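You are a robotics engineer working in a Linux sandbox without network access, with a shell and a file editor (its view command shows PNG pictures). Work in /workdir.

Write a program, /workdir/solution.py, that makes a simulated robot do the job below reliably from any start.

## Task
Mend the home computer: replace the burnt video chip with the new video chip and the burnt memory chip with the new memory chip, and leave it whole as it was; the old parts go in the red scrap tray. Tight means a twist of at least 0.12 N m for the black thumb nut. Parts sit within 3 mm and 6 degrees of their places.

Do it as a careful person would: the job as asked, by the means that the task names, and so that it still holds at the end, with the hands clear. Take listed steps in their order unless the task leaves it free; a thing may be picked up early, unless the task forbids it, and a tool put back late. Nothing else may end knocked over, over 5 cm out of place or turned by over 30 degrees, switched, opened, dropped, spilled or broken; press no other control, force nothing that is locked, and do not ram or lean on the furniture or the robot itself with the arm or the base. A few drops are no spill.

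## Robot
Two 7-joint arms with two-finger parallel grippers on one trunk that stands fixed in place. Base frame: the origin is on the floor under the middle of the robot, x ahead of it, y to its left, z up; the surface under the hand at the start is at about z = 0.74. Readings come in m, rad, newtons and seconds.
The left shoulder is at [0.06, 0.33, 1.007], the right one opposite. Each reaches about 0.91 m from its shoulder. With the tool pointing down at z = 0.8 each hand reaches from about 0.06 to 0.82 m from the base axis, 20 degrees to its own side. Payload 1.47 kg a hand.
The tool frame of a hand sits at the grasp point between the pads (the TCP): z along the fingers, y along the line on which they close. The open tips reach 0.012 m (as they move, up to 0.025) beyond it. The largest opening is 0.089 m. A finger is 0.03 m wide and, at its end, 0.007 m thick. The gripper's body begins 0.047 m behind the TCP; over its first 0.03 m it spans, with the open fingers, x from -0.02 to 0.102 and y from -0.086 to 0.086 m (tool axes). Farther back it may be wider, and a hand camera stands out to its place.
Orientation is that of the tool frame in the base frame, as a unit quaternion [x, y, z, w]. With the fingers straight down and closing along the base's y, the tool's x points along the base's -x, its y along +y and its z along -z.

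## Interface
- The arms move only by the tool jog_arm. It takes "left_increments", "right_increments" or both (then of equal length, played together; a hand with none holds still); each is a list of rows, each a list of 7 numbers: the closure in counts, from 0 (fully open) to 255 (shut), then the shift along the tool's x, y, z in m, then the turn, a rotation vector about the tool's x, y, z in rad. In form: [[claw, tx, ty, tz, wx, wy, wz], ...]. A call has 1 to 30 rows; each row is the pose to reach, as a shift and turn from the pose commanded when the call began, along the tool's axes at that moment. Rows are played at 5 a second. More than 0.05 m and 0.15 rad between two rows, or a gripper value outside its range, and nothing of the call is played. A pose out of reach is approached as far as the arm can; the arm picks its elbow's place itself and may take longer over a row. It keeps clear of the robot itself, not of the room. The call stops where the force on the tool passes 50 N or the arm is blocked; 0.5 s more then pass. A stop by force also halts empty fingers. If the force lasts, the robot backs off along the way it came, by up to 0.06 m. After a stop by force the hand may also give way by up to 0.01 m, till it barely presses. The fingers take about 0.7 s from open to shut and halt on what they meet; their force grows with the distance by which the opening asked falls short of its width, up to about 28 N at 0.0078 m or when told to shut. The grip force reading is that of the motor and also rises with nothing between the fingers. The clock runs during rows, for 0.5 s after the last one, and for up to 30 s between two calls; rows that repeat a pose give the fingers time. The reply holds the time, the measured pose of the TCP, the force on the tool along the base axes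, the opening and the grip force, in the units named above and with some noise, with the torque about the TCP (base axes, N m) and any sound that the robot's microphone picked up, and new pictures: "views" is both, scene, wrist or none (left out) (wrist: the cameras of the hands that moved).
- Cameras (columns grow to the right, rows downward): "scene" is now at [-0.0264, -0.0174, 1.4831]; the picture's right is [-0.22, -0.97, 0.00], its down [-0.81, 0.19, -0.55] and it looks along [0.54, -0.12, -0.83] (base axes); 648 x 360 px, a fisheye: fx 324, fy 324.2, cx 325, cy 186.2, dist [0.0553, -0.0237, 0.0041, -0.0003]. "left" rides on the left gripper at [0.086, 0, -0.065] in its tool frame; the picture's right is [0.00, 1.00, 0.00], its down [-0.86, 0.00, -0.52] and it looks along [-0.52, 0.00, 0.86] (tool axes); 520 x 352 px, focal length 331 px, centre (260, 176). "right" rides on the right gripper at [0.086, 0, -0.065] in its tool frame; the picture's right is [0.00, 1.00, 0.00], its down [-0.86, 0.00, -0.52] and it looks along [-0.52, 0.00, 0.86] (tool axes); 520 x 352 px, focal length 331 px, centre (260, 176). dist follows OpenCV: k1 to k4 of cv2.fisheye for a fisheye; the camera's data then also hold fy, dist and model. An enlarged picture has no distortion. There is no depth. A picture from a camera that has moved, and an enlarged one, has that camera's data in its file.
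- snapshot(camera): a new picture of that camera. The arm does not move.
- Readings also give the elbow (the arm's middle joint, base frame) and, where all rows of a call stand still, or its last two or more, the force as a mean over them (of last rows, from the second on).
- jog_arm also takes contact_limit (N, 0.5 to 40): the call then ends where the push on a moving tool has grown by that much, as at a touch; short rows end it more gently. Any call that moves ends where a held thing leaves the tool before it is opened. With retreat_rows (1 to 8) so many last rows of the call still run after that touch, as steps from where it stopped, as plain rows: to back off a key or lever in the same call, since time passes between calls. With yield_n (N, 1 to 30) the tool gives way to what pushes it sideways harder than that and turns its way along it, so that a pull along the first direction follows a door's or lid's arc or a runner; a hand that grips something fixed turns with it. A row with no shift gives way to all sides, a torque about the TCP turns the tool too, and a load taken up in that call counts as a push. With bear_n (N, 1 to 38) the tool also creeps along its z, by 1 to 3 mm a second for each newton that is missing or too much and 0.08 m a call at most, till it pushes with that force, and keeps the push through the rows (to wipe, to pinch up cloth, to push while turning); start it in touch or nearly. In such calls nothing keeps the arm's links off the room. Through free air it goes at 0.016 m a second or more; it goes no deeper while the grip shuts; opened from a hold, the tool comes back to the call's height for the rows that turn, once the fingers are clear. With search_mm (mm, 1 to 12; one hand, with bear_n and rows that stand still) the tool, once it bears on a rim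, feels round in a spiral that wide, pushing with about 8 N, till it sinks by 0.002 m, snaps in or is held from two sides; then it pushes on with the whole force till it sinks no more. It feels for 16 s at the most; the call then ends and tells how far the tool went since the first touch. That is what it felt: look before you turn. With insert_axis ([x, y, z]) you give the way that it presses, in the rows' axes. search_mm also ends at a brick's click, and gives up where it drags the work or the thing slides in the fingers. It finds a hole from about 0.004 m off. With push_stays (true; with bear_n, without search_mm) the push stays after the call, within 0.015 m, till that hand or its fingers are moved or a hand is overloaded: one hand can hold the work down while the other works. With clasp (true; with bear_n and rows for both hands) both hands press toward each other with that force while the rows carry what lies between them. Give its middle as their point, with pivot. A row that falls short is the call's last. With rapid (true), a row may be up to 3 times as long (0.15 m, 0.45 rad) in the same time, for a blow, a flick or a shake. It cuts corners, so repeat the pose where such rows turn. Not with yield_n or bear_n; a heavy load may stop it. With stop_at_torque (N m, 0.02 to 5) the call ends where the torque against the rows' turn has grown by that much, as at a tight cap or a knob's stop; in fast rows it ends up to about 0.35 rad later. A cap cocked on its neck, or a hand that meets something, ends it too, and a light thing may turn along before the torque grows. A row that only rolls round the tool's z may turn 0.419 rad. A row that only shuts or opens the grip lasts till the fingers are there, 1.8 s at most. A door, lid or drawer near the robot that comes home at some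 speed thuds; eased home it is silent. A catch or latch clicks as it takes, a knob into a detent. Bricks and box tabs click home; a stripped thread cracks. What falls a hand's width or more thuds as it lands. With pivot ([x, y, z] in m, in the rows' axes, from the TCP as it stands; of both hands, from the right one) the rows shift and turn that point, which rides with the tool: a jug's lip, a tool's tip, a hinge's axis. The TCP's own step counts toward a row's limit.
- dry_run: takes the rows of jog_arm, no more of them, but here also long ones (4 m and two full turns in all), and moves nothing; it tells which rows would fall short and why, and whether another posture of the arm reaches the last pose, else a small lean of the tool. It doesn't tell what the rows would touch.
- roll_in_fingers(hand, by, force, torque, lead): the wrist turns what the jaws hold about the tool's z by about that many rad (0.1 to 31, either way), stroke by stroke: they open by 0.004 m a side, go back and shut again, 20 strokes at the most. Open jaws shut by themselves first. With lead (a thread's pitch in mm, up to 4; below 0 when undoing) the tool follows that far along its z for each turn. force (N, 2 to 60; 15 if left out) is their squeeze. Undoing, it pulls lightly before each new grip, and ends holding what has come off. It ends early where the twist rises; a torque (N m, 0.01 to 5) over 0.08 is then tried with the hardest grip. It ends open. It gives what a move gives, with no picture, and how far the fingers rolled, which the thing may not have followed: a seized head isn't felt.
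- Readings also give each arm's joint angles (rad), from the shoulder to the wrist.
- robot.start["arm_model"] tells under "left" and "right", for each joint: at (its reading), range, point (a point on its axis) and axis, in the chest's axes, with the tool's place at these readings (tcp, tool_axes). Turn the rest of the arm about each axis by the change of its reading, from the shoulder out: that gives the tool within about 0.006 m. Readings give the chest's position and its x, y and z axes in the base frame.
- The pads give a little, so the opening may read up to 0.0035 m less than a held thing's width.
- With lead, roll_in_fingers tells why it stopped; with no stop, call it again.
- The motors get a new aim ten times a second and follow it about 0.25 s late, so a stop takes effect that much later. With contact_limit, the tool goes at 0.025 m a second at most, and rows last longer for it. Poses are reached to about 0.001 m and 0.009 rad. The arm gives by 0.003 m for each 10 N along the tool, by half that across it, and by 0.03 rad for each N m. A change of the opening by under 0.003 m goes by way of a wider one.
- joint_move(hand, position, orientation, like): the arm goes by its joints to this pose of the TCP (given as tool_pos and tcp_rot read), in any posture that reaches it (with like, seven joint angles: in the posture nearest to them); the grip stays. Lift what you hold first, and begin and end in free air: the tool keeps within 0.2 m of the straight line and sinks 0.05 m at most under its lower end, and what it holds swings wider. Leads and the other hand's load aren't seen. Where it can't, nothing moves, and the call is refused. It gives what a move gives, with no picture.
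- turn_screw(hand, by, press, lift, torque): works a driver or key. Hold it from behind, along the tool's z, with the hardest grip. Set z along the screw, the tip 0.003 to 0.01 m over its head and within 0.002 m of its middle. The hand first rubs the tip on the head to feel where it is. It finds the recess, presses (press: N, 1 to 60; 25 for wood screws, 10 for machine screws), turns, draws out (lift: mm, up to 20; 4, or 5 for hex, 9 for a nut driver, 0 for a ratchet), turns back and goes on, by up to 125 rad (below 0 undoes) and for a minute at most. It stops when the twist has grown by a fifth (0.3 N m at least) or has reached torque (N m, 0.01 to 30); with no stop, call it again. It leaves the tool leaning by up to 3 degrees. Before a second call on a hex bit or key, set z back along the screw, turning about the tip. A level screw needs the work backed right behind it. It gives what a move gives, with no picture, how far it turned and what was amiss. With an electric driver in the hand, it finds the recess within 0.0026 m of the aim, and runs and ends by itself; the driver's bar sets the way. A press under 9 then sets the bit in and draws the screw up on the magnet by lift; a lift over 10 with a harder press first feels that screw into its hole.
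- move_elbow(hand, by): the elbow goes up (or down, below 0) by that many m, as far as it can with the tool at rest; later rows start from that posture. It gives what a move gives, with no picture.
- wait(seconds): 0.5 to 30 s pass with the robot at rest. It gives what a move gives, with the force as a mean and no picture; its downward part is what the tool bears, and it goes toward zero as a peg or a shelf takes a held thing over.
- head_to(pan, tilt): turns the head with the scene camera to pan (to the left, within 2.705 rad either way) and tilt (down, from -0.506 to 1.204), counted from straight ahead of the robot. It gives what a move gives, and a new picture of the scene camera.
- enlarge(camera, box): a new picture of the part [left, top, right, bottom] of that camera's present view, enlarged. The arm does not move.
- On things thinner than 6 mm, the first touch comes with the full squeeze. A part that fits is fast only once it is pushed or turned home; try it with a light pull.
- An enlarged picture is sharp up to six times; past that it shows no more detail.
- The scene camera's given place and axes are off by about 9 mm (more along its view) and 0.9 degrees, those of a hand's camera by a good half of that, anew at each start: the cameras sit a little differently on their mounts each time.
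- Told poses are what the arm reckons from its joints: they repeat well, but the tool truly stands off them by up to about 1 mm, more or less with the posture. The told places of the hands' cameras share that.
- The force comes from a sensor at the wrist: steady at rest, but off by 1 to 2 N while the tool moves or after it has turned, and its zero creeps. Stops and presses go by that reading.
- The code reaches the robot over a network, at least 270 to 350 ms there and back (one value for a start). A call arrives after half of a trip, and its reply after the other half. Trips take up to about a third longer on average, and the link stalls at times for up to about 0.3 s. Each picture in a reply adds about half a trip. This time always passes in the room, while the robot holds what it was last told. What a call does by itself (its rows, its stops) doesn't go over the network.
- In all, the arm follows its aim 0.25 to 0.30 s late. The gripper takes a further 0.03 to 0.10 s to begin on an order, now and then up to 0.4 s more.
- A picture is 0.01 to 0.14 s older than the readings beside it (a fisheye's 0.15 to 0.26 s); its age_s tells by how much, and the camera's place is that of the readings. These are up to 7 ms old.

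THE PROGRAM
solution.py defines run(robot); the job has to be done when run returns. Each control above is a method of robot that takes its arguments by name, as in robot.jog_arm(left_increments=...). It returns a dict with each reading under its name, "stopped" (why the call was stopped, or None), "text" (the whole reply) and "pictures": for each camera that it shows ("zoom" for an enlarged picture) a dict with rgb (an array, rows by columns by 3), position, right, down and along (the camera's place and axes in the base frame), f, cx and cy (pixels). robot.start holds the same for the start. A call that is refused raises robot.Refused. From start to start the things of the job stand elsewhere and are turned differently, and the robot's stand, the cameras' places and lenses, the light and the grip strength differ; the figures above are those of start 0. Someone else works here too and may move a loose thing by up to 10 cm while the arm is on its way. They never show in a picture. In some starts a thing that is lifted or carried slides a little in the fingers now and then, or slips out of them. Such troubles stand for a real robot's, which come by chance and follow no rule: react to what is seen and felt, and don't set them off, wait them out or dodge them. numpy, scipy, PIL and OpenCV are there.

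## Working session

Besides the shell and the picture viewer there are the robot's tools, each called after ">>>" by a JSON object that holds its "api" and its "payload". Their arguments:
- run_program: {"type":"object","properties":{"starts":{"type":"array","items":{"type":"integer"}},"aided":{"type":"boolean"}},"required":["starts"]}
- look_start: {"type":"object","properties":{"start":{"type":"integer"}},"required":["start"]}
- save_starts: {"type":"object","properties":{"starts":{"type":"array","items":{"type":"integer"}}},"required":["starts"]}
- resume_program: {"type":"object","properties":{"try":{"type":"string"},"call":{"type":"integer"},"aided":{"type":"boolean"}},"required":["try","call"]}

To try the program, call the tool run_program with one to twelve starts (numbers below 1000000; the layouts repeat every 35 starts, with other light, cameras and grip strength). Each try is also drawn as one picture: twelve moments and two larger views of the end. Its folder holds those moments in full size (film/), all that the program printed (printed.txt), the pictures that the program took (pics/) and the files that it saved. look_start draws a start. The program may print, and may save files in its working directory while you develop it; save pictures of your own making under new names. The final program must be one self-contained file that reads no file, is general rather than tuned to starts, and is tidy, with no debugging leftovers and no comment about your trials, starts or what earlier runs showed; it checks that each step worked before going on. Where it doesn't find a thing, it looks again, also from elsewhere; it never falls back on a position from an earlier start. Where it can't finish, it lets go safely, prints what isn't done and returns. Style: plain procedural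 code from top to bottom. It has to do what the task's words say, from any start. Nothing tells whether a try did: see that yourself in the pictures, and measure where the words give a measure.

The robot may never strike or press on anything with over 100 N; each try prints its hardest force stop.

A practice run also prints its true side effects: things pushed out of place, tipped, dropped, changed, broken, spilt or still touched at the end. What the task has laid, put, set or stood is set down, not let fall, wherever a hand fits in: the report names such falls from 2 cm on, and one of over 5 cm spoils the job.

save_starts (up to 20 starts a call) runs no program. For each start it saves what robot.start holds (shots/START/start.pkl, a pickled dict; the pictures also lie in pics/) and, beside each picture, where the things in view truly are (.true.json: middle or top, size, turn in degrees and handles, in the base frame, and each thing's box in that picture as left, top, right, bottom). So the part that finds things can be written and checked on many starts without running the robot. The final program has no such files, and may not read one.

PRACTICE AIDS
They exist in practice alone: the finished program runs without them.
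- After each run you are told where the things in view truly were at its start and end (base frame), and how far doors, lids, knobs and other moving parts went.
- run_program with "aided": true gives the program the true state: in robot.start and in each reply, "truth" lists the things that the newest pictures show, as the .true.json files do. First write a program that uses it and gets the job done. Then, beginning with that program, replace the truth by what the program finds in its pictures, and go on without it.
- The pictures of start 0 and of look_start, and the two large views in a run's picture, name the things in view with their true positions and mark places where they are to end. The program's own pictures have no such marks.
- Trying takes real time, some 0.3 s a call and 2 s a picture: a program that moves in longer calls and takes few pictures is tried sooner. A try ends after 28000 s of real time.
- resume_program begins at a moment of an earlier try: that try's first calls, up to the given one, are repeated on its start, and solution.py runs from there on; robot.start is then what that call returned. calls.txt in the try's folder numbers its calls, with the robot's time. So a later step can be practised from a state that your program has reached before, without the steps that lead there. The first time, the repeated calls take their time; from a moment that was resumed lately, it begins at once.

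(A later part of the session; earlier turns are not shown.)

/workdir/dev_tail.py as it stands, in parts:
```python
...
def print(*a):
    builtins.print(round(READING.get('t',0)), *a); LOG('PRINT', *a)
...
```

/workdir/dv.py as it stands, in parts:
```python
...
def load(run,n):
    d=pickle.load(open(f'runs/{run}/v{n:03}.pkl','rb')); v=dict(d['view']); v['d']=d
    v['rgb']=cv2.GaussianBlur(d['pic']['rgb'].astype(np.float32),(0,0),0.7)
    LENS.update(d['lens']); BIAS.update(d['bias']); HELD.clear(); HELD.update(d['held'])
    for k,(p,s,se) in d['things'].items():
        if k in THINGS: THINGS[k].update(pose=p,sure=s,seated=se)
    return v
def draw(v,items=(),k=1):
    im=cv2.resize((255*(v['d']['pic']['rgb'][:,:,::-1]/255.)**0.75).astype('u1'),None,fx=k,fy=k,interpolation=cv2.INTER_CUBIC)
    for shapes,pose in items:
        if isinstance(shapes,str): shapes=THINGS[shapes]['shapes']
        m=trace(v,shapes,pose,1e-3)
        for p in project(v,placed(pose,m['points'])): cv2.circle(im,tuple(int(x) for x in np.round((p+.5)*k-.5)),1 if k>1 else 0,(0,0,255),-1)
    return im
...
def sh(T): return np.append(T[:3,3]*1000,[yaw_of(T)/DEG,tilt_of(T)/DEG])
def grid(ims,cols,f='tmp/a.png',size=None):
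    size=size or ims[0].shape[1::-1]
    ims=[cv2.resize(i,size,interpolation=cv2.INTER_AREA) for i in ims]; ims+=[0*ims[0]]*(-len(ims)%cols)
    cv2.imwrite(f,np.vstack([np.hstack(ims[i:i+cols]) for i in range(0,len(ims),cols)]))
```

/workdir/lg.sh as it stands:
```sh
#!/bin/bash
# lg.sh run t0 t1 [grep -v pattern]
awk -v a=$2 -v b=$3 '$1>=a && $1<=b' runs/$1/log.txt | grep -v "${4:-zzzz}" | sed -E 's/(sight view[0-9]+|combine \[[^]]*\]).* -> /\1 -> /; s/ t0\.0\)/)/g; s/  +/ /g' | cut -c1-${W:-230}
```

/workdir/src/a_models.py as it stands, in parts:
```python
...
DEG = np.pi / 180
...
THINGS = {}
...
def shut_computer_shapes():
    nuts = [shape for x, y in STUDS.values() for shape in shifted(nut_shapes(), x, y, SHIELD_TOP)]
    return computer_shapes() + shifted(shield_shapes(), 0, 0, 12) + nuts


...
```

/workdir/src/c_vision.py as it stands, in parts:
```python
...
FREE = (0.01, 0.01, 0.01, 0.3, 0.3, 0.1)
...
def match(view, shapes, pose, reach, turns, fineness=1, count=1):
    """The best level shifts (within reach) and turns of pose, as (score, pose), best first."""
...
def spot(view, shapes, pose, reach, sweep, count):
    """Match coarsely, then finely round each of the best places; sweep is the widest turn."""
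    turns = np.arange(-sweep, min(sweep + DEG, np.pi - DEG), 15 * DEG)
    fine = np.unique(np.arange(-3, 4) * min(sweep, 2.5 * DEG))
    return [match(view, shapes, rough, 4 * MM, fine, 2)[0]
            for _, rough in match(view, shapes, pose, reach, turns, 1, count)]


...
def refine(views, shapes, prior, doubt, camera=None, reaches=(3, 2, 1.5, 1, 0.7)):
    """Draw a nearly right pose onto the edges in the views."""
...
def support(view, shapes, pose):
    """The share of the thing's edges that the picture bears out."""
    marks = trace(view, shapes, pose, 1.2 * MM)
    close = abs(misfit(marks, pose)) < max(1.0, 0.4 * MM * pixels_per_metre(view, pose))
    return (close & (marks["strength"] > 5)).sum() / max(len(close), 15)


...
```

>>> {"api": "run_program", "payload": {"starts": [0,2,5,9,14,15,19,21,23,33,20,11], "aided": true}}

```text
start 0: the program ran to its end; ended at 1638 s after 657 calls; force stops 0; side effects: none; picture: runs/013_start0/film.png
truly, at the start (base frame, m): tin shield middle [0.665, 0.018, 0.777], turned -90.0 degrees; new video chip middle [0.53, -0.008, 0.745], turned -166.0 degrees; new memory chip middle [0.854, 0.099, 0.75], turned -134.0 degrees; sound chip middle [0.627, -0.096, 0.758], turned -90.0 degrees; system chip middle [0.663, -0.096, 0.758], turned -90.0 degrees; black thumb nut middle [0.713, 0.08, 0.791], turned -90.0 degrees; black thumb nut middle [0.713, -0.044, 0.791], turned -90.0 degrees; black thumb nut middle [0.617, -0.044, 0.791], turned -90.0 degrees; scrap top [0.814, -0.099, 0.744], turned -6.0 degrees; control panel middle [0.69, -0.285, 0.753], turned 0.0 degrees; panel rest middle [0.69, -0.285, 0.746], turned 0.0 degrees
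truly, at the end (base frame, m): tin shield middle [0.665, 0.018, 0.777], turned -90.0 degrees; new video chip middle [0.53, -0.008, 0.745], turned -166.0 degrees; new memory chip middle [0.854, 0.099, 0.75], turned -134.0 degrees; black thumb nut middle [0.713, 0.199, 0.748], turned -107.0 degrees; black thumb nut middle [0.713, -0.044, 0.791], turned -90.0 degrees; black thumb nut middle [0.617, -0.044, 0.791], turned -90.0 degrees; scrap top [0.814, -0.099, 0.744], turned -6.0 degrees; arcade stick case middle [0.665, -0.53, 0.771], turned -90.0 degrees; folded black t-shirt middle [0.492, 0.841, 0.775], turned -89.0 degrees; yellow cloth middle [0.663, 0.555, 0.76], its own corners [[0.559, 0.598, 0.75], [0.601, 0.516, 0.741], [0.716, 0.466, 0.741], [0.685, 0.623, 0.742]], 23% lying open
376 Setback: the far right nut is nowhere to be seen
551 Setback: the far right nut is nowhere to be seen
739 Setback: the far right nut is nowhere to be seen
922 Setback: the far right nut is nowhere to be seen
1091 Setback: the far right nut is nowhere to be seen
1279 Setback: the far right nut is nowhere to be seen
1456 Setback: the far right nut is nowhere to be seen
1629 Setback: the far right nut is nowhere to be seen
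1638 Not done: take off the far right nut
1638 Not done: take off the near nut
1638 Not done: take off the shield
1638 Not done: take off the heat sink
1638 Not done: scrap the burnt video chip
1638 Not done: fit the new video chip
1638 Not done: fit the heat sink
1638 Not done: take off the clock board
1638 Not done: scrap the burnt memory chip
1638 Not done: fit the new memory chip
1638 Not done: fit the clock board
1638 Not done: fit the shield
1638 Not done: fit the far left nut
1638 Not done: fit the far right nut
1638 Not done: fit the near nut

start 2: the program ran to its end; ended at 576 s after 270 calls; force stops 0; side effects: none; picture: runs/013_start2/film.png
truly, at the start (base frame, m): tin shield middle [0.615, 0.018, 0.777], turned -90.0 degrees; new video chip middle [0.834, 0.099, 0.748], turned -119.0 degrees; new memory chip middle [0.753, 0.054, 0.745], turned -127.0 degrees; sound chip middle [0.577, -0.096, 0.758], turned -90.0 degrees; system chip middle [0.613, -0.096, 0.758], turned -90.0 degrees; black thumb nut middle [0.663, 0.08, 0.791], turned -90.0 degrees; black thumb nut middle [0.663, -0.044, 0.791], turned -90.0 degrees; black thumb nut middle [0.567, -0.044, 0.791], turned -90.0 degrees; scrap top [0.79, -0.085, 0.744], turned -90.0 degrees; control panel middle [0.64, -0.285, 0.753], turned 0.0 degrees; panel rest middle [0.64, -0.285, 0.746], turned 0.0 degrees
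truly, at the end (base frame, m): tin shield middle [0.556, 0.256, 0.764], turned -90.0 degrees; new video chip middle [0.844, 0.095, 0.748], turned -131.0 degrees; processor chip middle [0.616, 0.022, 0.758], turned -90.0 degrees; sound chip middle [0.577, -0.096, 0.758], turned -90.0 degrees; system chip middle [0.613, -0.096, 0.758], turned -90.0 degrees; heat sink middle [0.442, 0.068, 0.749], turned -90.0 degrees; clock board middle [0.58, 0.024, 0.769], turned -90.0 degrees; black thumb nut middle [0.467, -0.047, 0.748], turned -98.0 degrees; black thumb nut middle [0.461, 0.016, 0.748], turned 160.0 degrees; burnt video chip middle [0.784, -0.11, 0.749], turned -120.0 degrees; scrap top [0.79, -0.085, 0.744], turned -90.0 degrees; yellow cloth middle [0.613, 0.555, 0.76], its own corners [[0.509, 0.598, 0.75], [0.551, 0.516, 0.741], [0.666, 0.466, 0.741], [0.635, 0.623, 0.742]], 23% lying open; arcade stick case middle [0.615, -0.53, 0.771], turned -90.0 degrees; folded black t-shirt middle [0.442, 0.84, 0.775], turned -89.0 degrees; folded black t-shirt middle [0.452, 0.845, 0.754], turned -91.0 degrees
514 Setback: the fingers missed the new video chip
533 Setback: the fingers missed the new video chip
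545 Setback: no grip reaches the new video chip
551 Setback: no grip reaches the new video chip
556 Setback: no grip reaches the new video chip
560 Setback: no grip reaches the new video chip
564 Setback: no grip reaches the new video chip
568 Setback: no grip reaches the new video chip
576 Not done: fit the new video chip
576 Not done: fit the heat sink
576 Not done: take off the clock board
576 Not done: scrap the burnt memory chip
576 Not done: fit the new memory chip
576 Not done: fit the clock board
576 Not done: fit the shield
576 Not done: fit the far left nut
576 Not done: fit the far right nut
576 Not done: fit the near nut

start 5: the program ran to its end; ended at 629 s after 261 calls; force stops 0; side effects: none; picture: runs/013_start5/film.png
truly, at the start (base frame, m): tin shield middle [0.565, -0.032, 0.777], turned -90.0 degrees; new video chip middle [0.679, 0.104, 0.745], turned 103.0 degrees; new memory chip middle [0.643, -0.226, 0.745], turned 152.0 degrees; sound chip middle [0.527, -0.146, 0.758], turned -90.0 degrees; system chip middle [0.563, -0.146, 0.758], turned -90.0 degrees; black thumb nut middle [0.613, 0.03, 0.791], turned -90.0 degrees; black thumb nut middle [0.613, -0.094, 0.791], turned -90.0 degrees; black thumb nut middle [0.517, -0.094, 0.791], turned -90.0 degrees; scrap top [0.74, -0.135, 0.744], turned -90.0 degrees; control panel middle [0.59, -0.335, 0.753], turned 0.0 degrees; panel rest middle [0.59, -0.335, 0.746], turned 0.0 degrees; red scrap tray middle [0.74, -0.135, 0.751], turned -90.0 degrees
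truly, at the end (base frame, m): tin shield middle [0.565, -0.032, 0.777], turned -90.0 degrees; new video chip middle [0.679, 0.104, 0.745], turned 103.0 degrees; black thumb nut middle [0.524, 0.149, 0.748], turned -88.0 degrees; black thumb nut middle [0.517, -0.094, 0.791], turned -90.0 degrees; scrap top [0.74, -0.135, 0.744], turned -90.0 degrees; yellow cloth middle [0.563, 0.505, 0.76], its own corners [[0.459, 0.548, 0.75], [0.501, 0.466, 0.741], [0.616, 0.416, 0.741], [0.585, 0.573, 0.742]], 23% lying open; arcade stick case middle [0.565, -0.58, 0.771], turned -90.0 degrees; folded black t-shirt middle [0.392, 0.79, 0.775], turned -89.0 degrees; folded black t-shirt middle [0.402, 0.795, 0.754], turned -91.0 degrees; stall tray middle [0.455, 0.795, 0.754], turned -90.0 degrees; control panel middle [0.59, -0.335, 0.753], turned 0.0 degrees; panel rest middle [0.59, -0.335, 0.746], turned 0.0 degrees
300 Setback: the far right nut slipped out of the fingers
355 Setback: the fingers missed the far right nut
368 Setback: the fingers met something on their way to the far right nut
382 Setback: the fingers met something on their way to the far right nut
397 Setback: the fingers met something on their way to the far right nut
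419 Setback: the far right nut slipped out of the fingers
523 Setback: the left arm did not get to its goal
625 Setback: the left arm did not get to its goal
629 Not done: take off the far right nut
629 Not done: take off the near nut
629 Not done: take off the shield
629 Not done: take off the heat sink
629 Not done: scrap the burnt video chip
629 Not done: fit the new video chip
629 Not done: fit the heat sink
629 Not done: take off the clock board
629 Not done: scrap the burnt memory chip
629 Not done: fit the new memory chip
629 Not done: fit the clock board
629 Not done: fit the shield
629 Not done: fit the far left nut
629 Not done: fit the far right nut
629 Not done: fit the near nut

start 9: the program ran to its end; ended at 162 s after 74 calls; force stops 0; side effects: none; picture: runs/013_start9/film.png
truly, at the start (base frame, m): tin shield middle [0.615, -0.032, 0.777], turned -90.0 degrees; new video chip middle [0.82, -0.016, 0.748], turned -89.0 degrees; new memory chip middle [0.719, 0.172, 0.745], turned -60.0 degrees; sound chip middle [0.577, -0.146, 0.758], turned -90.0 degrees; system chip middle [0.613, -0.146, 0.758], turned -90.0 degrees; black thumb nut middle [0.663, 0.03, 0.791], turned -90.0 degrees; black thumb nut middle [0.663, -0.094, 0.791], turned -90.0 degrees; black thumb nut middle [0.567, -0.094, 0.791], turned -90.0 degrees; scrap top [0.79, -0.135, 0.744], turned -90.0 degrees; control panel middle [0.64, -0.335, 0.753], turned 0.0 degrees; panel rest middle [0.64, -0.335, 0.746], turned 0.0 degrees
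truly, at the end (base frame, m): tin shield middle [0.615, -0.032, 0.777], turned -90.0 degrees; new video chip middle [0.82, -0.016, 0.748], turned -89.0 degrees; new memory chip middle [0.719, 0.172, 0.745], turned -60.0 degrees; sound chip middle [0.577, -0.146, 0.758], turned -90.0 degrees; system chip middle [0.613, -0.146, 0.758], turned -90.0 degrees; black thumb nut middle [0.663, 0.03, 0.791], turned -90.0 degrees; black thumb nut middle [0.663, -0.094, 0.791], turned -90.0 degrees; black thumb nut middle [0.567, -0.094, 0.791], turned -90.0 degrees; scrap top [0.79, -0.135, 0.744], turned -90.0 degrees; folded black t-shirt middle [0.442, 0.79, 0.775], turned -89.0 degrees; yellow cloth middle [0.613, 0.505, 0.76], its own corners [[0.509, 0.548, 0.75], [0.551, 0.466, 0.741], [0.666, 0.416, 0.741], [0.635, 0.573, 0.742]], 23% lying open; folded black t-shirt middle [0.452, 0.795, 0.754], turned -91.0 degrees; arcade stick case middle [0.615, -0.58, 0.771], turned -90.0 degrees; stall tray middle [0.505, 0.795, 0.754], turned -90.0 degrees
20 Setback: the left hand does not see the computer
40 Setback: the left hand does not see the computer
59 Setback: the left hand does not see the computer
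78 Setback: the left hand does not see the computer
97 Setback: the left hand does not see the computer
117 Setback: the left hand does not see the computer
137 Setback: the left hand does not see the computer
155 Setback: the left hand does not see the computer
162 Not done: take off the far left nut
162 Not done: take off the far right nut
162 Not done: take off the near nut
162 Not done: take off the shield
162 Not done: take off the heat sink
162 Not done: scrap the burnt video chip
162 Not done: fit the new video chip
162 Not done: fit the heat sink
162 Not done: take off the clock board
162 Not done: scrap the burnt memory chip
162 Not done: fit the new memory chip
162 Not done: fit the clock board
162 Not done: fit the shield
162 Not done: fit the far left nut
162 Not done: fit the far right nut
162 Not done: fit the near nut

start 14: the program ran to its end; ended at 324 s after 160 calls; force stops 0; side effects: none; picture: runs/013_start14/film.png
truly, at the start (base frame, m): tin shield middle [0.615, 0.018, 0.777], turned -90.0 degrees; new video chip middle [0.694, 0.201, 0.745], turned -136.0 degrees; new memory chip middle [0.699, -0.185, 0.745], turned -175.0 degrees; sound chip middle [0.577, -0.096, 0.758], turned -90.0 degrees; system chip middle [0.613, -0.096, 0.758], turned -90.0 degrees; black thumb nut middle [0.663, 0.08, 0.791], turned -90.0 degrees; black thumb nut middle [0.663, -0.044, 0.791], turned -90.0 degrees; black thumb nut middle [0.567, -0.044, 0.791], turned -90.0 degrees; scrap top [0.79, -0.085, 0.744], turned -90.0 degrees; control panel middle [0.64, -0.285, 0.753], turned 0.0 degrees; panel rest middle [0.64, -0.285, 0.746], turned 0.0 degrees
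truly, at the end (base frame, m): tin shield middle [0.615, 0.018, 0.777], turned -90.0 degrees; new video chip middle [0.694, 0.201, 0.745], turned -136.0 degrees; new memory chip middle [0.699, -0.185, 0.745], turned -175.0 degrees; sound chip middle [0.577, -0.096, 0.758], turned -90.0 degrees; system chip middle [0.613, -0.096, 0.758], turned -90.0 degrees; black thumb nut middle [0.604, 0.199, 0.748], turned -22.0 degrees; black thumb nut middle [0.663, -0.044, 0.791], turned -90.0 degrees; black thumb nut middle [0.567, -0.044, 0.791], turned -90.0 degrees; scrap top [0.79, -0.085, 0.744], turned -90.0 degrees; yellow cloth middle [0.613, 0.555, 0.76], its own corners [[0.509, 0.598, 0.75], [0.551, 0.516, 0.741], [0.666, 0.466, 0.741], [0.635, 0.623, 0.742]], 23% lying open; arcade stick case middle [0.615, -0.53, 0.771], turned -90.0 degrees; folded black t-shirt middle [0.442, 0.84, 0.775], turned -89.0 degrees; folded black t-shirt middle [0.452, 0.845, 0.754], turned -91.0 degrees
78 Setback: the right hand does not see the computer
283 Setback: the left arm did not get to its goal
288 Setback: the left arm did not get to its goal
293 Setback: the left arm did not get to its goal
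299 Setback: the left arm did not get to its goal
304 Setback: the left arm did not get to its goal
309 Setback: the left arm did not get to its goal
315 Setback: the left arm did not get to its goal
320 Setback: the left arm did not get to its goal
324 Not done: take off the far right nut
324 Not done: take off the near nut
324 Not done: take off the shield
324 Not done: take off the heat sink
324 Not done: scrap the burnt video chip
324 Not done: fit the new video chip
324 Not done: fit the heat sink
324 Not done: take off the clock board
324 Not done: scrap the burnt memory chip
324 Not done: fit the new memory chip
324 Not done: fit the clock board
324 Not done: fit the shield
324 Not done: fit the far left nut
324 Not done: fit the far right nut
324 Not done: fit the near nut

start 15: the program ran to its end; ended at 1271 s after 644 calls; force stops 0; side effects: none; picture: runs/013_start15/film.png
truly, at the start (base frame, m): tin shield middle [0.665, 0.068, 0.777], turned -90.0 degrees; new video chip middle [0.9, 0.196, 0.745], turned 149.0 degrees; new memory chip middle [0.705, 0.281, 0.745], turned -123.0 degrees; sound chip middle [0.627, -0.046, 0.758], turned -90.0 degrees; system chip middle [0.663, -0.046, 0.758], turned -90.0 degrees; black thumb nut middle [0.713, 0.13, 0.791], turned -90.0 degrees; black thumb nut middle [0.713, 0.006, 0.791], turned -90.0 degrees; black thumb nut middle [0.617, 0.006, 0.791], turned -90.0 degrees; scrap top [0.838, -0.019, 0.744], turned -170.0 degrees; control panel middle [0.69, -0.235, 0.753], turned 0.0 degrees; panel rest middle [0.69, -0.235, 0.746], turned 0.0 degrees
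truly, at the end (base frame, m): tin shield middle [0.664, 0.069, 0.777], turned -90.0 degrees; sound chip middle [0.627, -0.046, 0.758], turned -90.0 degrees; system chip middle [0.663, -0.046, 0.758], turned -90.0 degrees; black thumb nut middle [0.713, 0.13, 0.791], turned -113.0 degrees; black thumb nut middle [0.713, 0.006, 0.791], turned -39.0 degrees; black thumb nut middle [0.617, 0.006, 0.791], turned 180.0 degrees; burnt video chip middle [0.816, -0.021, 0.749], turned -45.0 degrees; scrap top [0.839, -0.019, 0.744], turned -170.0 degrees; arcade stick case middle [0.665, -0.48, 0.771], turned -90.0 degrees; yellow cloth middle [0.663, 0.605, 0.76], its own corners [[0.559, 0.648, 0.75], [0.602, 0.566, 0.741], [0.716, 0.516, 0.741], [0.685, 0.672, 0.742]], 23% lying open
663 Setback: the heat sink needs a better grip
1271 Both chips are replaced and the computer is shut again.

start 19: the program ran to its end; ended at 520 s after 254 calls; force stops 0; side effects: none; picture: runs/013_start19/film.png
truly, at the start (base frame, m): tin shield middle [0.615, -0.082, 0.777], turned -90.0 degrees; new video chip middle [0.859, -0.006, 0.745], turned 95.0 degrees; new memory chip middle [0.69, 0.045, 0.745], turned 1.0 degrees; sound chip middle [0.577, -0.196, 0.758], turned -90.0 degrees; system chip middle [0.613, -0.196, 0.758], turned -90.0 degrees; black thumb nut middle [0.663, -0.02, 0.791], turned -90.0 degrees; black thumb nut middle [0.663, -0.144, 0.791], turned -90.0 degrees; black thumb nut middle [0.567, -0.144, 0.791], turned -90.0 degrees; scrap top [0.79, -0.185, 0.744], turned -90.0 degrees; control panel middle [0.64, -0.385, 0.753], turned 0.0 degrees; panel rest middle [0.64, -0.385, 0.746], turned 0.0 degrees; yellow cloth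 middle [0.613, 0.455, 0.76], its own corners [[0.509, 0.498, 0.75], [0.551, 0.416, 0.741], [0.666, 0.366, 0.741], [0.635, 0.523, 0.742]], 23% lying open
truly, at the end (base frame, m): tin shield middle [0.404, -0.245, 0.764], turned -90.0 degrees; new video chip middle [0.859, -0.006, 0.745], turned 95.0 degrees; processor chip middle [0.616, -0.078, 0.758], turned -90.0 degrees; sound chip middle [0.577, -0.196, 0.758], turned -90.0 degrees; system chip middle [0.613, -0.196, 0.758], turned -90.0 degrees; heat sink middle [0.441, -0.033, 0.749], turned -90.0 degrees; clock board middle [0.58, -0.076, 0.769], turned -90.0 degrees; black thumb nut middle [0.468, -0.14, 0.748], turned -114.0 degrees; black thumb nut middle [0.462, -0.085, 0.748], turned 145.0 degrees; burnt video chip middle [0.785, -0.161, 0.749], turned -121.0 degrees; scrap top [0.79, -0.185, 0.744], turned -90.0 degrees; folded black t-shirt middle [0.442, 0.74, 0.775], turned -89.0 degrees; folded black t-shirt middle [0.452, 0.745, 0.754], turned -91.0 degrees; stall tray middle [0.505, 0.745, 0.754], turned -90.0 degrees; yellow cloth middle [0.613, 0.455, 0.76], its own corners [[0.509, 0.498, 0.75], [0.551, 0.416, 0.741], [0.666, 0.366, 0.741], [0.635, 0.523, 0.742]], 23% lying open; arcade stick case middle [0.615, -0.63, 0.771], turned -90.0 degrees
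488 Setback: no grip reaches the new video chip
492 Setback: no grip reaches the new video chip
495 Setback: no grip reaches the new video chip
498 Setback: no grip reaches the new video chip
502 Setback: no grip reaches the new video chip
505 Setback: no grip reaches the new video chip
509 Setback: no grip reaches the new video chip
512 Setback: no grip reaches the new video chip
520 Not done: fit the new video chip
520 Not done: fit the heat sink
520 Not done: take off the clock board
520 Not done: scrap the burnt memory chip
520 Not done: fit the new memory chip
520 Not done: fit the clock board
520 Not done: fit the shield
520 Not done: fit the far left nut
520 Not done: fit the far right nut
520 Not done: fit the near nut

start 21: the program ran to its end; ended at 1324 s after 663 calls; force stops 0; side effects: none; picture: runs/013_start21/film.png
truly, at the start (base frame, m): tin shield middle [0.665, 0.018, 0.777], turned -90.0 degrees; new video chip middle [0.831, 0.094, 0.753], turned 130.0 degrees; new memory chip middle [0.773, -0.052, 0.745], turned 94.0 degrees; sound chip middle [0.627, -0.096, 0.758], turned -90.0 degrees; system chip middle [0.663, -0.096, 0.758], turned -90.0 degrees; black thumb nut middle [0.713, 0.08, 0.791], turned -90.0 degrees; black thumb nut middle [0.713, -0.044, 0.791], turned -90.0 degrees; black thumb nut middle [0.617, -0.044, 0.791], turned -90.0 degrees; scrap top [0.84, -0.085, 0.744], turned -90.0 degrees; control panel middle [0.69, -0.285, 0.753], turned 0.0 degrees; panel rest middle [0.69, -0.285, 0.746], turned 0.0 degrees
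truly, at the end (base frame, m): tin shield middle [0.666, 0.017, 0.777], turned -90.0 degrees; new memory chip middle [0.63, 0.024, 0.758], turned -90.0 degrees; sound chip middle [0.627, -0.096, 0.758], turned -90.0 degrees; system chip middle [0.663, -0.096, 0.758], turned -90.0 degrees; black thumb nut middle [0.713, -0.044, 0.791], turned -84.0 degrees; black thumb nut middle [0.617, -0.044, 0.791], turned 172.0 degrees; burnt video chip middle [0.839, -0.067, 0.749], turned -45.0 degrees; scrap top [0.84, -0.085, 0.744], turned -90.0 degrees; arcade stick case middle [0.665, -0.53, 0.771], turned -90.0 degrees; folded black t-shirt middle [0.492, 0.841, 0.775], turned -89.0 degrees; yellow cloth middle [0.663, 0.555, 0.76], its own corners [[0.559, 0.598, 0.75], [0.601, 0.516, 0.741], [0.716, 0.466, 0.741], [0.685, 0.623, 0.742]], 23% lying open
546 Setback: there is no free place for the new video chip
546 Setback: there is no free place for the new video chip
706 Setback: the burnt memory chip slipped out of the fingers
883 Setback: the clock board needs a better grip
1324 Both chips are replaced and the computer is shut again.

start 23: the program ran to its end; ended at 1361 s after 860 calls; force stops 0; side effects: none; picture: runs/013_start23/film.png
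truly, at the start (base frame, m): tin shield middle [0.615, 0.068, 0.777], turned -90.0 degrees; new video chip middle [0.786, 0.175, 0.745], turned 164.0 degrees; new memory chip middle [0.596, 0.178, 0.745], turned -107.0 degrees; sound chip middle [0.577, -0.046, 0.758], turned -90.0 degrees; system chip middle [0.613, -0.046, 0.758], turned -90.0 degrees; black thumb nut middle [0.663, 0.13, 0.791], turned -90.0 degrees; black thumb nut middle [0.663, 0.006, 0.791], turned -90.0 degrees; black thumb nut middle [0.567, 0.006, 0.791], turned -90.0 degrees; scrap top [0.79, -0.035, 0.744], turned -90.0 degrees; control panel middle [0.64, -0.235, 0.753], turned 0.0 degrees; panel rest middle [0.64, -0.235, 0.746], turned 0.0 degrees; chip pad middle [0.79, 0.105, 0.744], turned -90.0 degrees
truly, at the end (base frame, m): tin shield middle [0.36, 0.067, 0.764], turned -90.0 degrees; new video chip middle [0.651, 0.072, 0.758], turned -90.0 degrees; processor chip middle [0.616, 0.072, 0.758], turned -90.0 degrees; new memory chip middle [0.596, 0.178, 0.745], turned -107.0 degrees; sound chip middle [0.577, -0.046, 0.758], turned -90.0 degrees; heat sink middle [0.601, 0.264, 0.749], turned 90.0 degrees; clock board middle [0.58, 0.074, 0.769], turned -90.0 degrees; black thumb nut middle [0.663, 0.263, 0.748], turned -130.0 degrees; burnt video chip middle [0.787, -0.023, 0.749], turned -30.0 degrees; scrap top [0.79, -0.035, 0.744], turned -90.0 degrees; arcade stick case middle [0.615, -0.48, 0.771], turned -90.0 degrees; yellow cloth middle [0.613, 0.605, 0.76], its own corners [[0.509, 0.648, 0.75], [0.551, 0.566, 0.741], [0.666, 0.516, 0.741], [0.635, 0.673, 0.742]], 23% lying open
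668 Setback: the heat sink needs a better grip
763 Setback: the heat sink needs a better grip
857 Setback: the heat sink needs a better grip
955 Setback: the heat sink needs a better grip
1053 Setback: the heat sink needs a better grip
1151 Setback: the heat sink needs a better grip
1247 Setback: the heat sink needs a better grip
1348 Setback: the heat sink needs a better grip
1361 Not done: fit the heat sink
1361 Not done: take off the clock board
1361 Not done: scrap the burnt memory chip
1361 Not done: fit the new memory chip
1361 Not done: fit the clock board
1361 Not done: fit the shield
1361 Not done: fit the far left nut
1361 Not done: fit the far right nut
1361 Not done: fit the near nut

start 33: the program ran to its end; ended at 323 s after 165 calls; force stops 0; side effects: none; picture: runs/013_start33/film.png
truly, at the start (base frame, m): tin shield middle [0.665, 0.118, 0.777], turned -90.0 degrees; new video chip middle [0.779, 0.22, 0.745], turned 79.0 degrees; new memory chip middle [0.903, 0.222, 0.745], turned -144.0 degrees; sound chip middle [0.627, 0.004, 0.758], turned -90.0 degrees; system chip middle [0.663, 0.004, 0.758], turned -90.0 degrees; black thumb nut middle [0.713, 0.18, 0.791], turned -90.0 degrees; black thumb nut middle [0.713, 0.056, 0.791], turned -90.0 degrees; black thumb nut middle [0.617, 0.056, 0.791], turned -90.0 degrees; scrap top [0.84, 0.015, 0.744], turned -90.0 degrees; control panel middle [0.69, -0.185, 0.753], turned 0.0 degrees
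truly, at the end (base frame, m): tin shield middle [0.665, 0.118, 0.777], turned -90.0 degrees; new video chip middle [0.779, 0.22, 0.745], turned 79.0 degrees; new memory chip middle [0.903, 0.222, 0.745], turned -144.0 degrees; sound chip middle [0.627, 0.004, 0.758], turned -90.0 degrees; system chip middle [0.663, 0.004, 0.758], turned -90.0 degrees; black thumb nut middle [0.713, 0.18, 0.791], turned -90.0 degrees; black thumb nut middle [0.713, 0.056, 0.791], turned -90.0 degrees; black thumb nut middle [0.617, 0.056, 0.791], turned -90.0 degrees; scrap top [0.84, 0.015, 0.744], turned -90.0 degrees; arcade stick case middle [0.665, -0.43, 0.771], turned -90.0 degrees
44 Setback: the right hand does not see the computer
89 Setback: the right hand does not see the computer
130 Setback: the right hand does not see the computer
172 Setback: the right hand does not see the computer
215 Setback: the right hand does not see the computer
233 Setback: the right hand does not see the computer
274 Setback: the right hand does not see the computer
316 Setback: the right hand does not see the computer
323 Not done: take off the far left nut
323 Not done: take off the far right nut
323 Not done: take off the near nut
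323 Not done: take off the shield
323 Not done: take off the heat sink
323 Not done: scrap the burnt video chip
323 Not done: fit the new video chip
323 Not done: fit the heat sink
323 Not done: take off the clock board
323 Not done: scrap the burnt memory chip
323 Not done: fit the new memory chip
323 Not done: fit the clock board
323 Not done: fit the shield
323 Not done: fit the far left nut
323 Not done: fit the far right nut
323 Not done: fit the near nut

start 20: the program ran to its end; ended at 626 s after 295 calls; force stops 0; side effects: none; picture: runs/013_start20/film.png
truly, at the start (base frame, m): tin shield middle [0.615, 0.118, 0.777], turned -90.0 degrees; new video chip middle [0.85, 0.154, 0.745], turned -53.0 degrees; new memory chip middle [0.719, 0.242, 0.745], turned 107.0 degrees; sound chip middle [0.577, 0.004, 0.758], turned -90.0 degrees; system chip middle [0.613, 0.004, 0.758], turned -90.0 degrees; black thumb nut middle [0.663, 0.18, 0.791], turned -90.0 degrees; black thumb nut middle [0.663, 0.056, 0.791], turned -90.0 degrees; black thumb nut middle [0.567, 0.056, 0.791], turned -90.0 degrees; scrap top [0.774, 0.011, 0.744], turned 29.0 degrees; control panel middle [0.64, -0.185, 0.753], turned 0.0 degrees; panel rest middle [0.64, -0.185, 0.746], turned 0.0 degrees
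truly, at the end (base frame, m): tin shield middle [0.555, 0.355, 0.764], turned -90.0 degrees; new video chip middle [0.85, 0.154, 0.745], turned -53.0 degrees; processor chip middle [0.616, 0.122, 0.758], turned -90.0 degrees; sound chip middle [0.577, 0.004, 0.758], turned -90.0 degrees; system chip middle [0.613, 0.004, 0.758], turned -90.0 degrees; heat sink middle [0.471, 0.182, 0.749], turned -90.0 degrees; clock board middle [0.58, 0.124, 0.769], turned -90.0 degrees; black thumb nut middle [0.661, 0.299, 0.748], turned -122.0 degrees; black thumb nut middle [0.467, 0.059, 0.748], turned -97.0 degrees; black thumb nut middle [0.462, 0.117, 0.748], turned -138.0 degrees; burnt video chip middle [0.756, -0.005, 0.749], turned -59.0 degrees; scrap top [0.774, 0.011, 0.744], turned 29.0 degrees; arcade stick case middle [0.615, -0.43, 0.771], turned -90.0 degrees; yellow cloth middle [0.613, 0.655, 0.76], its own corners [[0.509, 0.698, 0.75], [0.551, 0.616, 0.741], [0.666, 0.566, 0.741], [0.635, 0.723, 0.742]], 23% lying open
79 Setback: the left hand does not see the computer
591 Setback: no grip reaches the new video chip
595 Setback: no grip reaches the new video chip
599 Setback: no grip reaches the new video chip
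602 Setback: no grip reaches the new video chip
606 Setback: no grip reaches the new video chip
610 Setback: no grip reaches the new video chip
614 Setback: no grip reaches the new video chip
618 Setback: no grip reaches the new video chip
626 Not done: fit the new video chip
626 Not done: fit the heat sink
626 Not done: take off the clock board
626 Not done: scrap the burnt memory chip
626 Not done: fit the new memory chip
626 Not done: fit the clock board
626 Not done: fit the shield
626 Not done: fit the far left nut
626 Not done: fit the far right nut
626 Not done: fit the near nut

start 11: the program ran to its end; ended at 853 s after 402 calls; force stops 0; side effects: none; picture: runs/013_start11/film.png
truly, at the start (base frame, m): tin shield middle [0.665, 0.118, 0.777], turned -90.0 degrees; new video chip middle [0.808, 0.184, 0.752], turned 56.0 degrees; new memory chip middle [0.788, 0.312, 0.745], turned 3.0 degrees; sound chip middle [0.627, 0.004, 0.758], turned -90.0 degrees; system chip middle [0.663, 0.004, 0.758], turned -90.0 degrees; black thumb nut middle [0.713, 0.18, 0.791], turned -90.0 degrees; black thumb nut middle [0.713, 0.056, 0.791], turned -90.0 degrees; black thumb nut middle [0.617, 0.056, 0.791], turned -90.0 degrees; scrap top [0.84, 0.015, 0.744], turned -90.0 degrees; control panel middle [0.69, -0.185, 0.753], turned 0.0 degrees; panel rest middle [0.69, -0.185, 0.746], turned 0.0 degrees
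truly, at the end (base frame, m): tin shield middle [0.589, 0.354, 0.764], turned -90.0 degrees; new video chip middle [0.451, 0.002, 0.745], turned -89.0 degrees; processor chip middle [0.666, 0.122, 0.758], turned -90.0 degrees; sound chip middle [0.627, 0.004, 0.758], turned -90.0 degrees; system chip middle [0.663, 0.004, 0.758], turned -90.0 degrees; heat sink middle [0.506, 0.182, 0.749], turned -90.0 degrees; clock board middle [0.63, 0.124, 0.769], turned -90.0 degrees; black thumb nut middle [0.519, 0.056, 0.748], turned -100.0 degrees; black thumb nut middle [0.512, 0.115, 0.748], turned 164.0 degrees; scrap top [0.84, 0.015, 0.744], turned -90.0 degrees; arcade stick case middle [0.665, -0.43, 0.771], turned -90.0 degrees
506 Setback: the new video chip slipped out of the fingers
700 Setback: the left arm did not get to its goal
723 Setback: the left arm did not get to its goal
754 Setback: the left arm did not get to its goal
786 Setback: the left arm did not get to its goal
808 Setback: the left arm did not get to its goal
828 Setback: the left arm did not get to its goal
849 Setback: the left arm did not get to its goal
853 Not done: fit the new video chip
853 Not done: fit the heat sink
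853 Not done: take off the clock board
853 Not done: scrap the burnt memory chip
853 Not done: fit the new memory chip
853 Not done: fit the clock board
853 Not done: fit the shield
853 Not done: fit the far left nut
853 Not done: fit the far right nut
853 Not done: fit the near nut
```

```bash
cd /workdir && W=130; export W; ./lg.sh 013_start9 0 21; ./lg.sh 013_start33 0 45;  ./lg.sh 013_start14 70 79; ./lg.sh 013_start20 72 80; ./lg.sh 013_start0 190 215 | head -6
```

```text
 0.0 > get_bearings 
 9.9 > calibrate left
 20.2 sight view5 -> (605.8 -14.6 742.1 y-101.8 t4.2) sup 0.18 like 0.27 
 20.2 PRINT Setback: the left hand does not see the computer
 20.2 > get_bearings 
 0.0 > get_bearings 
 10.3 > calibrate right
 20.1 sight view5 -> (669.3 111.2 731.4 y-89.7 t0.5) sup 0.93 like 0.60 
 32.5 sight view6 -> (672.1 112.8 732.0 y-89.7 t0.5) sup 0.94 like 0.74 
 38.1 sight view7 -> (667.8 110.6 731.1 y-89.7 t0.4) sup 0.95 like 0.59 cpu1.8
 44.5 sight view8 -> (665.4 110.3 731.7 y-96.4 t2.7) sup 0.29 like 0.53 
 44.5 PRINT Setback: the right hand does not see the computer
 44.5 > get_bearings 
 72.8 sight view12 -> (614.5 16.7 746.7 y-90.2 t0.2) sup 0.95 like 0.67 
 78.1 sight view13 -> (621.0 10.6 746.3 y-97.1 t4.0) sup 0.26 like 0.49 
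 78.1 PRINT Setback: the right hand does not see the computer
 78.1 > get_bearings 
 79.3 sight view13 -> (622.3 115.4 741.9 y-92.0 t13.3) sup 0.30 like 0.57 cpu2.2
 79.3 PRINT Setback: the left hand does not see the computer
 79.3 > get_bearings 
 198.0 set_down (712.8 199.3 767.8 y-89.8 t-0.2) -> None 
 198.0 >>> take_off far right nut call 74 real 314
 207.8 sight view16 -> (713.5 -42.6 784.1 y-87.6 t0.7) sup 0.80 like 0.37 
 213.4 sight view17 -> (713.9 -43.1 784.4 y-65.8 t0.5) sup 0.66 like 0.29 
 213.4 examine far right nut (713.8 -43.1 783.0 y-89.7) True -> None T[[713 199 748] y-107.0 t0 z[0.74, 0.756]] T[[713 -44 791] y-
```

```bash
cd /workdir && cat > tmp/q.py <<'E'
exec(open('dv.py').read())
ims=[]; s=shut_computer_shapes()
for r,n in (('9',5),('33',8),('14',13),('20',13)):
    v=load('013_start'+r,n); g=THINGS['computer']['pose']; 
    m=match(v,s,g,0.04,np.arange(-15,16,15)*DEG,1,2); f=spot(v,s,g,0.04,15*DEG,2)
    print(sh(g),[(round(a,2),sh(b)) for a,b in m+f], support(v,s,refine([v],s,f[0][1],FREE)),sh(refine([v],s,f[0][1],FREE))); ims.append(draw(v,[(s,f[0][1])]))
for n in (16,17):
    v=load('013_start0',n); ims.append(draw(v))
grid(ims,3,size=(520,352))
E
python3 tmp/q.py
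```

```text
[613.7  -19.19 740.   -90.     0.  ] [(np.float32(0.41), array([ 602.76,  -12.38,  740.  , -105.  ,    0.  ])), (np.float32(0.38), array([ 605.76,  -13.38,  740.  , -105.  ,    0.  ]))] 0.19134199134199134 [ 604.23  -15.79  743.02 -103.51    1.63]
[669.29 111.2  740.   -89.74   0.  ] [(np.float32(0.54), array([661.29, 113.2 , 740.  , -89.74,   0.  ])), (np.float32(0.53), array([668.34, 110.08, 740.  , -94.74,   0.  ]))] 0.29242174629324547 [665.4  110.33 731.74 -96.41   2.74]
[613.88  16.44 740.   -90.24   0.  ] [(np.float32(0.53), array([611.88,  12.44, 740.  , -90.24,   0.  ])), (np.float32(0.53), array([617.93,   8.3 , 740.  , -95.24,   0.  ]))] 0.2570342205323194 [621.03  10.63 746.29 -97.07   4.01]
[614.1  123.99 740.   -89.61   0.  ] [(np.float32(0.33), array([ 597.17,  128.86,  740.  , -104.61,    0.  ])), (np.float32(0.32), array([ 596.09,  131.96,  740.  , -109.61,    0.  ]))] 0.09991876523151909 [ 595.35  131.88  738.73 -109.9     1.14]
```

View /workdir/tmp/a.png

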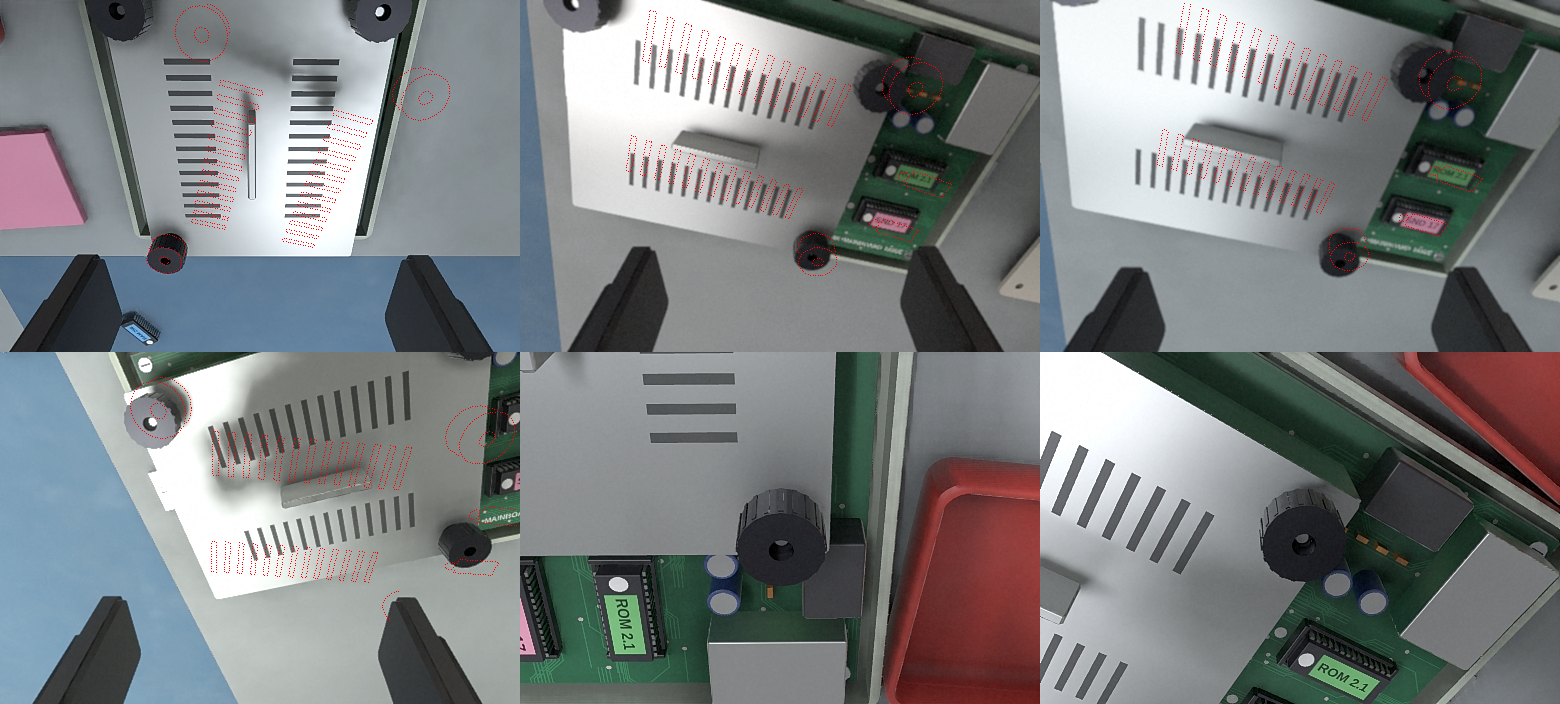

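```bash
cd /workdir && for r in 14 11 5; do echo == $r; grep -m1 -B3 -A2 "out of reach" runs/013_start$r/moves.txt | sed -E 's/F \[.*op / /; s/(left|right) hand out of reach, approached as far as the arm can//' | cut -c1-230; done; cat runs/013_start*/moves.txt | grep -o "row [0-9]*: [a-z][^;(]*" | sed 's/row [0-9]*//' | sort | uniq -c; grep -c "out of reach" runs/013_start*/moves.txt | tr '\n' ' '; python3 -c "
import pickle,numpy as np
s=pickle.load(open('shots/0/start.pkl','rb'))
for h in ('left','right'):
    for k,v in s['arm_model'][h].items(): print(h,k,np.round(v,3).tolist())"
```

```text
== 14
117 274.2 l 1 168  (603.9 199.6 767.8 y-90.1 t-0.7)  0.0307 0.1 j 2.4 -1.4 -1.7 1.8 -1.4 1.4 -0.6 
118 275.3 l 1 168  (603.9 199.3 797.6 y-90.1 t-0.7)  0.0307 0.0 j 2.3 -1.3 -1.7 1.8 -1.3 1.4 -0.6 
119 276.3 l 1 168  (603.7 199.6 837.6 y-90.2 t-0.8)  0.0307 0.1 j 2.3 -1.3 -1.6 1.8 -1.3 1.5 -0.6 
120 278.4 l 6 0  (651.9 -0.3 853.0 y-90.2 t-0.5)  0.0884 0.1 j 3.1 -1.4 -1.6 1.0 -1.4 1.6 -0.6 : row 6 (row 6: joint 1 at its end (1 is at the shoulder); short by 0.045 m and 0.0 rad)
121 279.4 l 1 0  (652.1 0.2 852.9 y-90.2 t-0.5)  0.0884 0.2 j 3.1 -1.4 -1.6 1.0 -1.4 1.6 -0.6 : row 1 (row 1: joint 1 at its end (1 is at the shoulder); short by 0.045 m and 0.017 rad)
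122 280.5 l 2 0  (652.1 0.2 852.9 y-90.2 t-0.5)  0.0884 0.1 j 3.1 -1.4 -1.6 1.0 -1.4 1.6 -0.6 : row 1 (row 1: joint 1 at its end (1 is at the shoulder); short by 0.023 m and 0.0 rad)
== 11
311 676.7 l 1 0  (598.5 95.3 821.0 y-30.2 t-0.5)  0.0887 0.0 j 2.8 -0.8 -2.2 1.7 -0.8 1.1 0.3 
312 679.2 l 8 0  (621.4 77.9 898.8 y29.8 t-0.6)  0.0887 0.1 j 2.9 -0.7 -2.2 1.5 -0.6 1.2 1.3 
315 685.8 l 18 0  (835.1 124.3 911.0 y-91.4 t-23.7)  0.0887 0.0 j 3.1 -1.4 -1.6 0.6 -1.6 1.3 -1.0 
318 695.7 l 3 0  (847.3 91.4 872.5 y-92.0 t-29.3)  0.0887 0.1 j 3.1 -1.5 -1.6 0.7 -1.7 1.1 -0.9 : row 2 (row 2: joint 1 at its end (1 is at the shoulder); short by 0.025 m and 0.052 rad)
319 696.7 l 2 0  (849.7 80.0 858.6 y-92.8 t-31.0)  0.0887 0.1 j 3.1 -1.5 -1.5 0.7 -1.7 1.1 -0.9 : row 1 (row 1: joint 1 at its end (1 is at the shoulder); short by 0.014 m and 0.017 rad)
320 697.9 l 2 0  (851.1 75.8 852.1 y-92.9 t-32.1)  0.0887 0.1 j 3.1 -1.6 -1.5 0.7 -1.8 1.1 -0.9 : row 1 (row 1: joint 1 at its end (1 is at the shoulder); short by 0.015 m and 0.017 rad)
== 5
209 505.9 l 3 0  (566.6 -37.9 816.1 y-89.8 t-0.2)  0.0888 0.0 j 3.1 -1.0 -2.1 1.5 -0.9 1.2 -0.5 
212 510.8 l 1 0  (566.8 -38.4 826.1 y-89.8 t-0.2)  0.0888 0.1 j 3.1 -1.0 -2.1 1.4 -0.9 1.2 -0.5 
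213 513.4 l 8 0  (623.3 66.1 827.5 y-30.0 t-0.2)  0.0888 0.0 j 2.9 -0.9 -2.2 1.5 -0.8 1.2 0.3 
216 518.7 l 9 0  (704.3 0.5 884.8 y-72.0 t-10.4)  0.0888 0.0 j 3.1 -1.4 -1.6 1.0 -1.5 1.5 -0.3 : row 7 (row 7: joint 1 at its end (1 is at the shoulder); short by 0.015 m and 0.087 rad)
217 519.8 l 3 0  (705.5 -0.1 884.8 y-72.4 t-10.4)  0.0888 0.0 j 3.1 -1.4 -1.6 1.0 -1.5 1.5 -0.3 : row 1 (row 1: joint 1 at its end (1 is at the shoulder); short by 0.017 m and 0.105 rad)
218 521.1 l 3 0  (705.3 -0.0 886.0 y-72.9 t-10.4)  0.0888 0.1 j 3.1 -1.4 -1.6 1.0 -1.5 1.5 -0.4 : row 1 (row 1: joint 1 at its end (1 is at the shoulder); short by 0.016 m and 0.105 rad)
    102 : joint 1 at its end 
runs/013_start0/moves.txt:17 runs/013_start11/moves.txt:35 runs/013_start14/moves.txt:40 runs/013_start15/moves.txt:0 runs/013_start19/moves.txt:0 runs/013_start2/moves.txt:0 runs/013_start20/moves.txt:0 runs/013_start21/moves.txt:0 runs/013_start23/moves.txt:0 runs/013_start33/moves.txt:0 runs/013_start5/moves.txt:10 runs/013_start9/moves.txt:0 left at [0.92, -0.489, -0.3, 2.077, -0.139, 1.534, -2.482]
left range [[-3.054, 3.054], [-2.025, 2.059], [-3.054, 3.054], [-0.052, 3.159], [-3.054, 3.054], [-1.658, 3.107], [-3.054, 3.054]]
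left point [[0.06, 0.33, 0.0], [0.06, 0.33, 0.0], [-0.023, 0.439, 0.259], [0.016, 0.414, 0.282], [0.295, 0.211, 0.347], [0.295, 0.211, 0.347], [0.356, 0.164, 0.25]]
left axis [[0.0, 0.0, -1.0], [0.795, 0.606, 0.0], [0.284, -0.373, -0.883], [0.602, 0.786, -0.138], [-0.79, 0.612, 0.036], [0.612, 0.791, 0.0], [-0.001, 0.0, 1.0]]Traceback (most recent call last):
  File "<string>", line 5, in <module>
    for k,v in s['arm_model'][h].items(): print(h,k,np.round(v,3).tolist())
                                                    ~~~~~~~~^^^^^
    return _wrapfunc(a, 'round', decimals=decimals, out=out)
    return _wrapit(obj, method, *args, **kwds)
    result = getattr(arr, method)(*args, **kwds)
numpy._core._exceptions._UFuncOutputCastingError: Cannot cast ufunc 'multiply' output from dtype('float64') to dtype('bool') with casting rule 'same_kind'
```

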